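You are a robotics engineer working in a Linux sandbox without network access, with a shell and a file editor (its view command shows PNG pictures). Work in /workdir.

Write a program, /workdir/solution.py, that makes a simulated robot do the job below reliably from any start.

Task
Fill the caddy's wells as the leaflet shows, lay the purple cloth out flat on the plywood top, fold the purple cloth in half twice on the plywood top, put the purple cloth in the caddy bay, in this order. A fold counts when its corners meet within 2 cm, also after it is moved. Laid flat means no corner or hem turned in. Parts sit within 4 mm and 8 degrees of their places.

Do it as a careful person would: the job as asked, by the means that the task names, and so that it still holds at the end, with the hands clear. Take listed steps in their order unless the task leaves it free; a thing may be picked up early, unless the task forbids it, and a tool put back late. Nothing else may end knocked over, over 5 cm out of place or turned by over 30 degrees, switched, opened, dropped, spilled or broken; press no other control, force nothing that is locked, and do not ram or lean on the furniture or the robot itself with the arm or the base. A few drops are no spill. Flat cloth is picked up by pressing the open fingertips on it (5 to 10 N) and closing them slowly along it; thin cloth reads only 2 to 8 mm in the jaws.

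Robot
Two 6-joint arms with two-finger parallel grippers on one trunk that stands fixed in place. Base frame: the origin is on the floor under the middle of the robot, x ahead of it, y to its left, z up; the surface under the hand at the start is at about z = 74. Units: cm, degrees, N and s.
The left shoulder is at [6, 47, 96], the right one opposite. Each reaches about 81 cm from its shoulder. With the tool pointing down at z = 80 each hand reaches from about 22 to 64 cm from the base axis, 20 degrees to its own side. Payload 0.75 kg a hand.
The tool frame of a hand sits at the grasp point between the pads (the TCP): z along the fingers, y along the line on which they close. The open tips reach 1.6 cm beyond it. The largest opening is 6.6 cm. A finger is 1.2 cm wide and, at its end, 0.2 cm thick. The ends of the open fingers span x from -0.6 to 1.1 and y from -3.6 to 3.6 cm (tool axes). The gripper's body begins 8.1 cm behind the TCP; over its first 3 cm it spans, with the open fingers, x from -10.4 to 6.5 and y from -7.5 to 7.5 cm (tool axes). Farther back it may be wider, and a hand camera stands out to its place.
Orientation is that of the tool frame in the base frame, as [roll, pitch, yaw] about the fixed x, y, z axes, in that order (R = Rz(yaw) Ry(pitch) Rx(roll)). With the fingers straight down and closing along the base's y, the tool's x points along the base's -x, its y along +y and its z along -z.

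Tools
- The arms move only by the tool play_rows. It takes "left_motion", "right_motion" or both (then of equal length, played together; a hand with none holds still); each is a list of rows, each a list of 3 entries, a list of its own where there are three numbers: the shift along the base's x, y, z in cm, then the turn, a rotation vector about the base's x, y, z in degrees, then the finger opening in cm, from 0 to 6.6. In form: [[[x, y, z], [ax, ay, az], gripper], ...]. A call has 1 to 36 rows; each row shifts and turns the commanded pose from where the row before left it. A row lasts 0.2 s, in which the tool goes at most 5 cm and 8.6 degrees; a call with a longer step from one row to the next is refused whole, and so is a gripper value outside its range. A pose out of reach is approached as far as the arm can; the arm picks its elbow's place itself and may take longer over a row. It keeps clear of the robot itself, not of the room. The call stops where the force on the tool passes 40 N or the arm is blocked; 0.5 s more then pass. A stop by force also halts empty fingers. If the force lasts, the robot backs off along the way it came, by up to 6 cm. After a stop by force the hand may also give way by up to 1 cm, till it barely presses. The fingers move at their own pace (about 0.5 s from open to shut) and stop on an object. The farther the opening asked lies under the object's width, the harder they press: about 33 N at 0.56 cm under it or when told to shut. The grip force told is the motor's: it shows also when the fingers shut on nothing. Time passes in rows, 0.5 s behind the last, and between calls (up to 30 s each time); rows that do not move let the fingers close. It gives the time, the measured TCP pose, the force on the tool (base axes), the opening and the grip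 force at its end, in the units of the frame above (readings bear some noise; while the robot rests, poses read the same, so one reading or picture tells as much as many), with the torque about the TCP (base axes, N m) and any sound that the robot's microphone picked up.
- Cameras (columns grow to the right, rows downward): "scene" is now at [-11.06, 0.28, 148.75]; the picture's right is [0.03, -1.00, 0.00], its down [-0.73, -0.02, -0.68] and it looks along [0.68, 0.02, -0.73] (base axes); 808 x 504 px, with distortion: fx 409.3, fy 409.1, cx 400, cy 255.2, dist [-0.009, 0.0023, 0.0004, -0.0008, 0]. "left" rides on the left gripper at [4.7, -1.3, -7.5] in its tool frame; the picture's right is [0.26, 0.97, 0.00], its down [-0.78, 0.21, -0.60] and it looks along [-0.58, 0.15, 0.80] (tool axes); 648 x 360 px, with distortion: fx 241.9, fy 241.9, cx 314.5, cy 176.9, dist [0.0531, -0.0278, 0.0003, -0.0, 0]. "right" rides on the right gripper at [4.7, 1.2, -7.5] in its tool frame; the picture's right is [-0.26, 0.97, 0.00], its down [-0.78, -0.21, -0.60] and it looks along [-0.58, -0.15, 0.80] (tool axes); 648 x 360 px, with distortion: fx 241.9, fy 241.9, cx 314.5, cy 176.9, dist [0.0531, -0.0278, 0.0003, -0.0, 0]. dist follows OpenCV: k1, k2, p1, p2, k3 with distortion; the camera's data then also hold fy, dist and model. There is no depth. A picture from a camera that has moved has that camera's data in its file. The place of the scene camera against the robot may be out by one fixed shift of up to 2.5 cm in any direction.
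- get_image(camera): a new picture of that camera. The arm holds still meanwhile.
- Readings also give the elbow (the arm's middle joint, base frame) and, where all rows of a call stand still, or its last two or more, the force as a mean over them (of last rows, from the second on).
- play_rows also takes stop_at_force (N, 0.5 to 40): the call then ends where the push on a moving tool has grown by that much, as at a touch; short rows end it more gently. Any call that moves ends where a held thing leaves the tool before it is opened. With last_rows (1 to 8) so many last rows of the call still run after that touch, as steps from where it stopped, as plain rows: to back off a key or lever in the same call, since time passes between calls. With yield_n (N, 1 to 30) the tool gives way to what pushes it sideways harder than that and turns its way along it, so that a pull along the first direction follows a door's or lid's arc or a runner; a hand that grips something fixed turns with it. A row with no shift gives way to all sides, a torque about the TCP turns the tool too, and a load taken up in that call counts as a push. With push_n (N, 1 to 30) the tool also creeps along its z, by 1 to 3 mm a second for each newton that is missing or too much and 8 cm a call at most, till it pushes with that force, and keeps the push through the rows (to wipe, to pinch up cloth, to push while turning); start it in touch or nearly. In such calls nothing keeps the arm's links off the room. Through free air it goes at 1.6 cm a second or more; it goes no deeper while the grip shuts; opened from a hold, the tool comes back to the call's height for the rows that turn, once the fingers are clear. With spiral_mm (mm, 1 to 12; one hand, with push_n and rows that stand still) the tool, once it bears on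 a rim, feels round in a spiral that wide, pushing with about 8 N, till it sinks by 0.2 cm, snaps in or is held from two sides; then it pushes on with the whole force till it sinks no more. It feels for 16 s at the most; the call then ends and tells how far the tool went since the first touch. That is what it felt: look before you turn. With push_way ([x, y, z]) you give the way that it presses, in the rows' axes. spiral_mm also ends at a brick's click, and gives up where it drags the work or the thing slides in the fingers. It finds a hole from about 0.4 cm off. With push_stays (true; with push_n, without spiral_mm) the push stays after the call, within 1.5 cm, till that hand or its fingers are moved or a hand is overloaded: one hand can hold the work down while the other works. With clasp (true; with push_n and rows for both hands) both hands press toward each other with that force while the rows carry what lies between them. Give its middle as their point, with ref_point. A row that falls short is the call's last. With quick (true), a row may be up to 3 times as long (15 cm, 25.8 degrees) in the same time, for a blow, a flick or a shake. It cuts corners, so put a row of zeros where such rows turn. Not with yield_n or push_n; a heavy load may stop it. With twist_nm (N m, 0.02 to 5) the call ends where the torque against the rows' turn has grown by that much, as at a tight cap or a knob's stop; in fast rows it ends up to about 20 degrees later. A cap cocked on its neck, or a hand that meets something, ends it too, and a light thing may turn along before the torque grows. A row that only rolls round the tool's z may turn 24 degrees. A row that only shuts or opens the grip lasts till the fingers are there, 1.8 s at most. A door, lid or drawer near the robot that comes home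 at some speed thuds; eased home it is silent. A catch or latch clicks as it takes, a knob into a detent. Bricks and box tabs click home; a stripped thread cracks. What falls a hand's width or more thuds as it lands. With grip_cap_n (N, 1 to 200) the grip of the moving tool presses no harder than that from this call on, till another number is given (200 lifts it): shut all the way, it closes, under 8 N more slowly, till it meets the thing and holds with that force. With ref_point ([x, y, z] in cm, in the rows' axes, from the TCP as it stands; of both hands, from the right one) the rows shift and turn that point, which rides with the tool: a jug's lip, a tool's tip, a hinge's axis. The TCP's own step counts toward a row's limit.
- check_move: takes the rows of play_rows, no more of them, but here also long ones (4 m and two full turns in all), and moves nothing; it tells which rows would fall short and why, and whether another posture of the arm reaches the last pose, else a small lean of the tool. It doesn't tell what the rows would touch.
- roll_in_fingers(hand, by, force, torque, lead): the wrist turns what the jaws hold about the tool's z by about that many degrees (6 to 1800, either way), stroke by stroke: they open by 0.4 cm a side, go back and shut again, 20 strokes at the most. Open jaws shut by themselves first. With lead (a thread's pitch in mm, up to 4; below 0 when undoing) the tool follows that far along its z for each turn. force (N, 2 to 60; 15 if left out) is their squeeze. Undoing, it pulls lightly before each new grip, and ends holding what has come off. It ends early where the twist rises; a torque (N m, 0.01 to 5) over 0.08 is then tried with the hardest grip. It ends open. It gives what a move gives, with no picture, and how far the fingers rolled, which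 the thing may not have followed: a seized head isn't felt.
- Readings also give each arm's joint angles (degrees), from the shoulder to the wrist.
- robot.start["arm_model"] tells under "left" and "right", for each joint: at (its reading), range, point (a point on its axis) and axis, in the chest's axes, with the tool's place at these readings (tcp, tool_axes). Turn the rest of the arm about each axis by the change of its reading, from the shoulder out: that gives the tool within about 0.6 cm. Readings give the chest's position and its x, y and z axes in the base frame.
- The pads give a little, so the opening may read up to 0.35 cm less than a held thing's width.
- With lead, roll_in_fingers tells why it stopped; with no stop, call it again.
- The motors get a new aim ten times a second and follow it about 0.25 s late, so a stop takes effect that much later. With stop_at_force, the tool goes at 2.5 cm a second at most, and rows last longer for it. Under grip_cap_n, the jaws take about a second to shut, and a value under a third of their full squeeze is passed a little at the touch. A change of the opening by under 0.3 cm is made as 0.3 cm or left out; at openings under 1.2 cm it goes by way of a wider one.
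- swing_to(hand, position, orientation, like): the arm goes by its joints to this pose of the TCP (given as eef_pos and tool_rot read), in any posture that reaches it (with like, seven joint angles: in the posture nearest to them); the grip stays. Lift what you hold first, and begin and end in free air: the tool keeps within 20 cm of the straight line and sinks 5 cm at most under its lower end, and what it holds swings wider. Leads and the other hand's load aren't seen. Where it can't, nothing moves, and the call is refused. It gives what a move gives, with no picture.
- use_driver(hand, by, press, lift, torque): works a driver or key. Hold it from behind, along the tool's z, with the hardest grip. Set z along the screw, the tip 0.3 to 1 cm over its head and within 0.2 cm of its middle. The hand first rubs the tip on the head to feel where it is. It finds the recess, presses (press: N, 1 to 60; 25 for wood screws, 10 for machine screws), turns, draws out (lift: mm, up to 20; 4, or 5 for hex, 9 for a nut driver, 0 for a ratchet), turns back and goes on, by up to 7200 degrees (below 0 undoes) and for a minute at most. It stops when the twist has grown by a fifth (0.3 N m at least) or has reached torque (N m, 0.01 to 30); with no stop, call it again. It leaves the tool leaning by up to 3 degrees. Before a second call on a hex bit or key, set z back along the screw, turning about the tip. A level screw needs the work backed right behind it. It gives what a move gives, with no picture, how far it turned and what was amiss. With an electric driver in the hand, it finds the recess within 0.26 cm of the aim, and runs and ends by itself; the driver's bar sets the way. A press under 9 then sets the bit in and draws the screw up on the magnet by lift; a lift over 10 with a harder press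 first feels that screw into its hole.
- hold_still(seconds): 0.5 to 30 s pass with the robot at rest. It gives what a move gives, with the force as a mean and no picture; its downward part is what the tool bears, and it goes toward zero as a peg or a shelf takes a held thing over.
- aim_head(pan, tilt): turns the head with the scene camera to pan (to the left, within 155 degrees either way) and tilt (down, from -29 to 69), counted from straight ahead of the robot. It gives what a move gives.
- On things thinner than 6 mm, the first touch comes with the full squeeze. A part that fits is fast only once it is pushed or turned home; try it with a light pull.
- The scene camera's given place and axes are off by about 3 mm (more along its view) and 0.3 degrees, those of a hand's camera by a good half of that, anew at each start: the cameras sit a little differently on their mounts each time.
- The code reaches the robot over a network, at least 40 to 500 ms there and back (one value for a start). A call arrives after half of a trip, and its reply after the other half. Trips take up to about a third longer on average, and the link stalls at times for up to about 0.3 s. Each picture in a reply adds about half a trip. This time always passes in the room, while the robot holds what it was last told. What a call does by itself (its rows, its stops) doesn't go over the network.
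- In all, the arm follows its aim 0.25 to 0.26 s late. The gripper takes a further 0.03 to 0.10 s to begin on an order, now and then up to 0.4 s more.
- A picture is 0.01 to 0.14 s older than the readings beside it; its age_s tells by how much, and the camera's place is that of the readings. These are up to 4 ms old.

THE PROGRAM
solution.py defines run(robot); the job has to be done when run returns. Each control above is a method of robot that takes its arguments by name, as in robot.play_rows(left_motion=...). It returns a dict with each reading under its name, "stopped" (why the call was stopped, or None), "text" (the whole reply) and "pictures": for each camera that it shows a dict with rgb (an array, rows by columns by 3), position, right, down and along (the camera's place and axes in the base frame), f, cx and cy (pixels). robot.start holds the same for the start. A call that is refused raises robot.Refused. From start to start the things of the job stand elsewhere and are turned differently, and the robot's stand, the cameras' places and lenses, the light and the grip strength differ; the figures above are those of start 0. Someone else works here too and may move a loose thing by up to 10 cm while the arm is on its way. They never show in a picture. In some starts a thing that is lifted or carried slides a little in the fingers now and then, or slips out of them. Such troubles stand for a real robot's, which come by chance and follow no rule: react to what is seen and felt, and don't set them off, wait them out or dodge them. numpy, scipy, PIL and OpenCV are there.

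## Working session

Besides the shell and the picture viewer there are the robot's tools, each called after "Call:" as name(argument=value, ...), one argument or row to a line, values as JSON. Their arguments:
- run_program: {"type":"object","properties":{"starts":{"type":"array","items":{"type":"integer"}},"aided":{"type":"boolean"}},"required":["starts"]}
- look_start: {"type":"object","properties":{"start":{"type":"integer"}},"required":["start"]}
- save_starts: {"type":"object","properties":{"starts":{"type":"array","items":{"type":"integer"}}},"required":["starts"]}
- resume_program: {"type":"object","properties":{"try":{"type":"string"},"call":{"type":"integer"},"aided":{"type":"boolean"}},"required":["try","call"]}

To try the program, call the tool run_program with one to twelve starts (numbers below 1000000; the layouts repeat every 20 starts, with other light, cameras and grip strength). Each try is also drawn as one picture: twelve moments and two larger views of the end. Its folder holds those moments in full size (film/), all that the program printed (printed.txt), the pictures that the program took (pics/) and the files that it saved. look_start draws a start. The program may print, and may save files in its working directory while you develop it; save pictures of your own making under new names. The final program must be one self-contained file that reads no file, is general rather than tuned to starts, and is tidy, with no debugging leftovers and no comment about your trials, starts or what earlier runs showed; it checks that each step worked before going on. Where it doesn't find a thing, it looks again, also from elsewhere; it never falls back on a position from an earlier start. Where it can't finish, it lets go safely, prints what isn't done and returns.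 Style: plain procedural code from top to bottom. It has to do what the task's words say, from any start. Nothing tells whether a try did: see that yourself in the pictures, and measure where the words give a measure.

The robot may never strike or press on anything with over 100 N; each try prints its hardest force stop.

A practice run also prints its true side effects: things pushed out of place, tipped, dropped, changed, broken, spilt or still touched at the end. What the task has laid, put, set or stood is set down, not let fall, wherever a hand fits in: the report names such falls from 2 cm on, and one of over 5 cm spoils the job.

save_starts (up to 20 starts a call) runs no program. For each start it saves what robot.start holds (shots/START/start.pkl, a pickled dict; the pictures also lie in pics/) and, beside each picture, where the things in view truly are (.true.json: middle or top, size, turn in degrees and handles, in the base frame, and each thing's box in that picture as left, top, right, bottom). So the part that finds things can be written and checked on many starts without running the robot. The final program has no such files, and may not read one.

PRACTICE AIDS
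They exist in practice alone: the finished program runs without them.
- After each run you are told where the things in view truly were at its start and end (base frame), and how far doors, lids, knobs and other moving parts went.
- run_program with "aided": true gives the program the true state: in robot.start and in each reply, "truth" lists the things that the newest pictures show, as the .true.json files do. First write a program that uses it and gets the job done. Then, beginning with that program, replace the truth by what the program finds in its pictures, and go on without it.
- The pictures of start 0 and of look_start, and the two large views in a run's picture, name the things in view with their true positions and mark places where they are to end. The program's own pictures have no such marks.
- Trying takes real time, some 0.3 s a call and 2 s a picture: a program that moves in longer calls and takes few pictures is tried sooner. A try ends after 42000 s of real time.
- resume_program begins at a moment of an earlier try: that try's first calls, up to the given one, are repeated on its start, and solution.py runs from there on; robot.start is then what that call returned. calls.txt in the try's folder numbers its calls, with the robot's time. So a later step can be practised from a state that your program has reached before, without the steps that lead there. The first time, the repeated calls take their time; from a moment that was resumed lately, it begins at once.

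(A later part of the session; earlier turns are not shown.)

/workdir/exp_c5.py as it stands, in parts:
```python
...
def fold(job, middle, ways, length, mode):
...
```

```bash
cd /workdir; grep -h -B1 -A3 "from 4.2" runs/010_start*/log.txt | grep -E "pinch|closer|carried" | sed -E 's/^\[[^]]*\] //' | cut -c1-110 | awk '{print}' | head -120 | awk '/closer/{printf "\n%s | ",$0;next} /pinch/{printf "%s %s o=%s | ",$1,$4,$(NF-2);next} {printf "%s",$0}'; echo; python3 fv.py 020_start1 5; cp tmp/a.png tmp/a1.png
```

```text
closer [-0.25, -0.1] | pinch 4.2 o=0.0 | pinch 5.4 o=0.26 | carried 0.26
closer [-0.13, -0.19] | pinch 4.2 o=0.22 | carried 0.22
closer [-2.42, -1.85] | pinch 4.2 o=0.77 | carried 0.21
closer [-0.55, -0.22] | pinch 4.2 o=0.73 | carried 0.14
closer [0.52, 0.46] | pinch 4.2 o=0.0 | pinch 5.4 o=0.28 | carried 0.25
closer [0.12, 0.13] | pinch 4.2 o=0.02 | pinch 5.4 o=0.28 | carried 0.28pinch 4.2 o=0.53 | carried 0.23
closer [0.81, 1.42] | pinch 4.2 o=0.62 | carried 0.25
closer [0.12, -0.45] | pinch 4.2 o=0.18 | carried 0.16
closer [-2.33, -0.04] | pinch 4.2 o=0.25 | carried 0.25
closer [-0.81, -2.0] | pinch 4.2 o=0.25 | carried 0.25
closer [-2.71, -0.76] | pinch 4.2 o=0.24 | carried 0.24
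closer [-0.26, 0.88] | pinch 4.2 o=0.84 | carried 0.24
closer [-2.53, -1.08] | pinch 4.2 o=0.59 | carried 0.55
closer [0.45, -0.21] | pinch 4.2 o=0.72 | carried 0.14
closer [0.82, -0.24] | pinch 4.2 o=0.0 | pinch 5.4 o=0.28 | 
closer [-0.31, -0.03] | pinch 4.2 o=0.39 | carried 0.37
closer [-1.3, -0.66] | pinch 4.2 o=0.8 | carried 0.3
closer [0.06, -1.06] | pinch 4.2 o=0.84 | carried 0.18
closer [-0.04, 0.19] | pinch 4.2 o=0.22 | carried 0.22
closer [-2.78, -0.17] | pinch 4.2 o=0.82 | carried 0.18
closer [-0.43, -0.86] | pinch 4.2 o=0.23 | carried 0.23
closer [-0.45, -0.21] | pinch 4.2 o=0.87 | carried 0.25
closer [0.02, 0.31] | pinch 4.2 o=0.25 | carried 0.22
closer [0.03, -1.79] | pinch 4.2 o=0.31 | carried 0.31
closer [-0.95, -0.68] | pinch 4.2 o=0.25 | carried 0.25
closer [-1.28, -1.63] | pinch 4.2 o=0.87 | carried 0.37
closer [0.53, 0.06] | pinch 4.2 o=0.22 | carried 0.19
closer [0.23, -0.48] | pinch 4.2 o=0.61 | carried 0.18
closer [-1.28, -1.52] | pinch 4.2 o=0.0 | pinch 5.4 o=0.32 | carried 0.29
closer [-0.21, -0.61] | pinch 4.2 o=0.9 | carried 0.87
closer [0.04, -0.12] | pinch 4.2 o=0.2 | carried 0.17
```

View /workdir/tmp/a1.png

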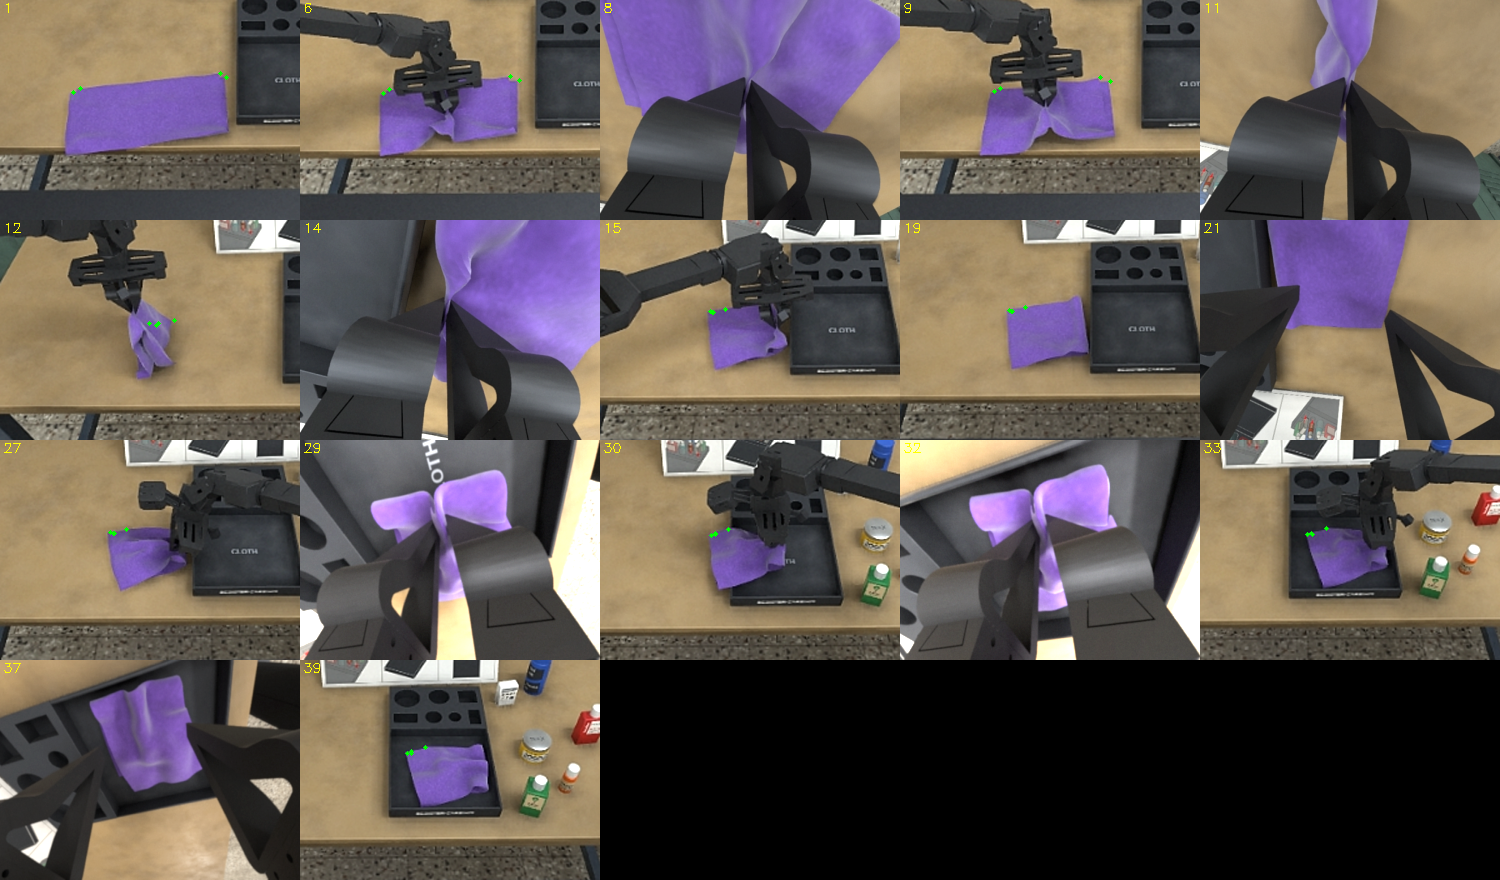

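```bash
cd /workdir; cp -r src tmp/src_v3
cat lib0.py | head -30; cat fake3.py; cat fake.py; sed -n 1,60p src/fill.py
```

```text
import json,pickle,numpy as np,cv2
def load(i):
    s=pickle.load(open(f'/workdir/shots/{i}/start.pkl','rb'))
    T={}
    for c in ('left','right','scene'):
        d=json.load(open(f'/workdir/shots/{i}/pics/000_{c}.true.json'))
        for t in d['things']: T[t['name']]=t
    return s,T
def proj(p,P):
    P=np.atleast_2d(np.asarray(P,float))-np.asarray(p['position'])
    x=P@np.asarray(p['right']);y=P@np.asarray(p['down']);z=P@np.asarray(p['along'])
    x=x/z;y=y/z;k1,k2,p1,p2,k3=p['dist'];r2=x*x+y*y
    g=1+k1*r2+k2*r2*r2+k3*r2**3
    xd=x*g+2*p1*x*y+p2*(r2+2*x*x);yd=y*g+p1*(r2+2*y*y)+2*p2*x*y
    return np.stack([p['f']*xd+p['cx'],p['fy']*yd+p['cy']],-1)
def ortho(p,x0,x1,y0,y1,z,res):
    xs=np.arange(x1,x0,-res);ys=np.arange(y1,y0,-res)
    X,Y=np.meshgrid(xs,ys,indexing='ij')
    uv=proj(p,np.stack([X.ravel(),Y.ravel(),np.full(X.size,z)],-1)).astype(np.float32)
    return cv2.remap(p['rgb'],uv[:,0].reshape(X.shape),uv[:,1].reshape(X.shape),cv2.INTER_CUBIC)
# dry run with vision results patched to succeed (exercises the fill code paths)
import sys,os,numpy as np,lib0
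src=open('/workdir/fake.py').read().replace("G['run'](Fake())","")
exec(src)
s0,T=lib0.load(1)
def gi(s,camera):
    if camera=='scene':
        r=s.pics['scene'][0];getrgb(r['pictures']['scene']);return r
    p=dict(s.start['pictures'][camera]);p0,r0=G['reading'](s.start,camera);p1,r1=s.pose[camera]
    p['position']=p1+r1@r0.T@(np.array(p['position'])-p0)
    for k in ('right','down','along'): p[k]=r1@r0.T@np.array(p[k])
    return dict(pictures={camera:p},t=s.t)
Fake.get_image=gi
W=[0]
_rep=Fake.rep
def rep(s):
    d=_rep(s)
    if s.g['right']==0: d['right_opening']=W[0]
    return d
Fake.rep=rep
def wrapf(n,post):
    f=G[n]
    def g(*a,**k): return post(f(*a,**k),*a,**k)
    G[n]=g
def sp(r,job,cams,names):
    for k,n in {v:k for k,v in G['_NAMES'].items()}.items():
        if n in names: job['loose'][n]=(G['at_height'](T[k]['centre'],74),G['rot_z'](T[k]['yaw']+90))
wrapf('search_parts',sp)
wrapf('refine_part',lambda r,job,cam,name,pos,rot,d:(pos,rot))
def cal(r,job,hand): job['light'][hand]=job['light']['scene'];return True
wrapf('calibrate',cal)
def ap(r,*a):
    if r: W[0]=r['width']
    return r
wrapf('approach_part',ap)
wrapf('is_seated',lambda r,*a:True)
wrapf('sight_caddy',lambda r,job,cam,load=None:cam);wrapf('measure_load',lambda r,job,cam,load,*d:load)
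G['run'](Fake())
# dry run of solution.py against a kinematic fake (replays recorded pictures): catches plain errors
import sys,os,numpy as np,lib0
from runlib import *
src=open('/workdir/solution.py').read();G={};exec(compile(src,'solution.py','exec'),G)
R=recs('/workdir/runs/'+sys.argv[1],False);os.chdir('/tmp')
class Fake:
    class Refused(Exception): pass
    def __init__(s):
        s.start=R[0]['reply'];[getrgb(p) for p in s.start['pictures'].values()]
        s.pose={h:G['reading'](s.start,h) for h in ('left','right')};s.cmd=dict(s.pose);s.g={'left':6.6,'right':6.6};s.t=0
        s.pics={c:[r['reply'] for r in R[1:] if c in r['reply']['pictures']] for c in ('scene','left','right')}
    def rep(s):
        d=dict(t=s.t,stopped=None,text='',pictures={})
        for h,(p,r) in s.pose.items():
            d.update({h+'_eef_pos':list(p),h+'_tool_rot':list(G['Rotation'].from_matrix(r).as_euler('xyz',degrees=True)),h+'_opening':max(.2,s.g[h]),h+'_contact_force':[0,0,0],h+'_gripper_force':0})
        return d
    def play_rows(s,**k):
        for h in s.pose:
            rows=k.get(h+'_motion',[]);assert len(rows)<=36
            for a,b,g in rows:
                assert np.linalg.norm(a)<=5*(3 if k.get("quick") else 1) and np.linalg.norm(b)<=8.6*(3 if k.get("quick") else 1) and 0<=g<=6.6,(a,b,g)
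                s.cmd[h]=(s.cmd[h][0]+a,G['rot_vec'](b)@s.cmd[h][1]);s.g[h]=g;s.t+=.2
                qc=G['inverse'](h,*s.cmd[h]);q=G['inverse'](h,*s.pose[h]);one=np.ones(6)
                s.pose[h]=G['forward'](h,np.clip(q,qc-G['joint_lead'](qc,one),qc-G['joint_lead'](qc,-one)))
        return s.rep()
    def aim_head(s,**k): return s.rep()
    def hold_still(s,**k): return s.rep()
    def get_image(s,camera):
        L=s.pics[camera];r=L.pop(0) if len(L)>1 else L[0];getrgb(r['pictures'][camera]);return r
if os.path.exists('log.txt'): os.remove('log.txt')
G['run'](Fake())


# -------------------------------------------------------- filling the wells

LEAFLET_STEPS = (("tin", "blue", "green"), ("red", "teal"), ("white", "orange"))
SURVEY_VIEWS = (((30.0, -22.0, 106.0), -20), ((30.0, -55.0, 106.0), 25))
PART_GRIP, WELL_DEPTH = 32, CADDY_HEIGHT - BAY_FLOOR
NUDGES = np.array([(0, 0), (0, 0), (0.22, 0), (-0.22, 0), (0, 0.2), (0, -0.2)])


def survey(job):
    """Look over the top with the right hand and the head, and find the caddy and all parts that are not seated."""
    cams = []
    for pos, azimuth in SURVEY_VIEWS:
        cross_to(job, "right", (np.array(pos), tool_rot(azimuth, 4)), FULL_OPEN, rest=1)
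        cams.append(hand_look(job, "right"))
    cams.append(scene_look(job))
    track_caddy(job, cams[-1])
    search_parts(job, cams, [name for name in PARTS if name not in job["seated"]])
    for name, pose in list(job["loose"].items()):
        if np.linalg.norm((pose[0] - well_pose(job, name)[0])[:2]) < 2.5 and not check_well(job, name):
            job["loose"][name] = pose
    note("survey", {name: part_error(job, name, *pose) for name, pose in job["loose"].items()})  # DEV


def with_parts_hidden(job, cam, caddy, load=None):
    """The camera with what the parts cover marked as hidden, if the caddy stands there."""
    hidden = cam["hidden"].copy() if "hidden" in cam else np.zeros(cam["rgb"].shape[:2], np.uint8)
    held = {load[0]: load_pose(job, load)} if load else {}
    for name, pose in (part_poses(dict(job, caddy=caddy)) | held).items():
        blot_part(hidden, cam, name, *pose, 4 if "hand" in cam else 1)
    return dict(cam, hidden=hidden)


def track_caddy(job, cam):
    """Follow the caddy in a scene picture, wherever it has been pushed to. Gives whether it was seen."""
    def fit_from(caddy):
        return fit_caddy(with_parts_hidden(job, cam, caddy), caddy, [1e-3] * 6 + [1, 1, 3], (3, 2, 2))

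    _, caddy, _, count, share = fit_from(job["caddy"])
    if share < 0.7 or count < 80:
        starts = (job["caddy"], nudged_caddy(cam, job["caddy"], 2.4, 1.3), search_caddy(cam, job["table"]))
        _, caddy, _, count, share = max(map(fit_from, starts), key=lambda fit: fit[3] * fit[4])
    note("track caddy", caddy["pos"] - job["caddy"]["pos"], caddy["yaw"], count, share)
    seen = count >= 80 and share > 0.55
    if seen and (np.linalg.norm(caddy["pos"] - job["caddy"]["pos"]) > 0.5 or abs(caddy["yaw"] - job["caddy"]["yaw"]) > 1.5):
        job["caddy"] = caddy
    return seen


def sight_caddy(job, cam, load=None):
    """Follow the caddy in a hand's picture. Gives the camera as it stands against the caddy, or None if that isn't seen."""
    def fit_from(caddy):
        return fit_caddy(with_parts_hidden(job, cam, caddy, load), caddy, [0.15] * 2 + [0.25] + [0.35] * 3 + [0.4, 0.4, 1.0])

    starts = (job["caddy"], nudged_caddy(with_parts_hidden(job, cam, job["caddy"], load), job["caddy"], 1.4, 2.2))
    fits = [fit_from(start) for start in starts]
    fitted, caddy, _, count, share = fits[int(fits[1][3] * fits[1][4] > 1.15 * fits[0][3] * fits[0][4])]
    note("sight", [(f[3], round(f[4], 2)) for f in fits], "caddy moved", caddy["pos"] - job["caddy"]["pos"], caddy["yaw"], "cam", fitted["pos"] - cam["pos"])
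    if count < 35 or share < 0.55:
```

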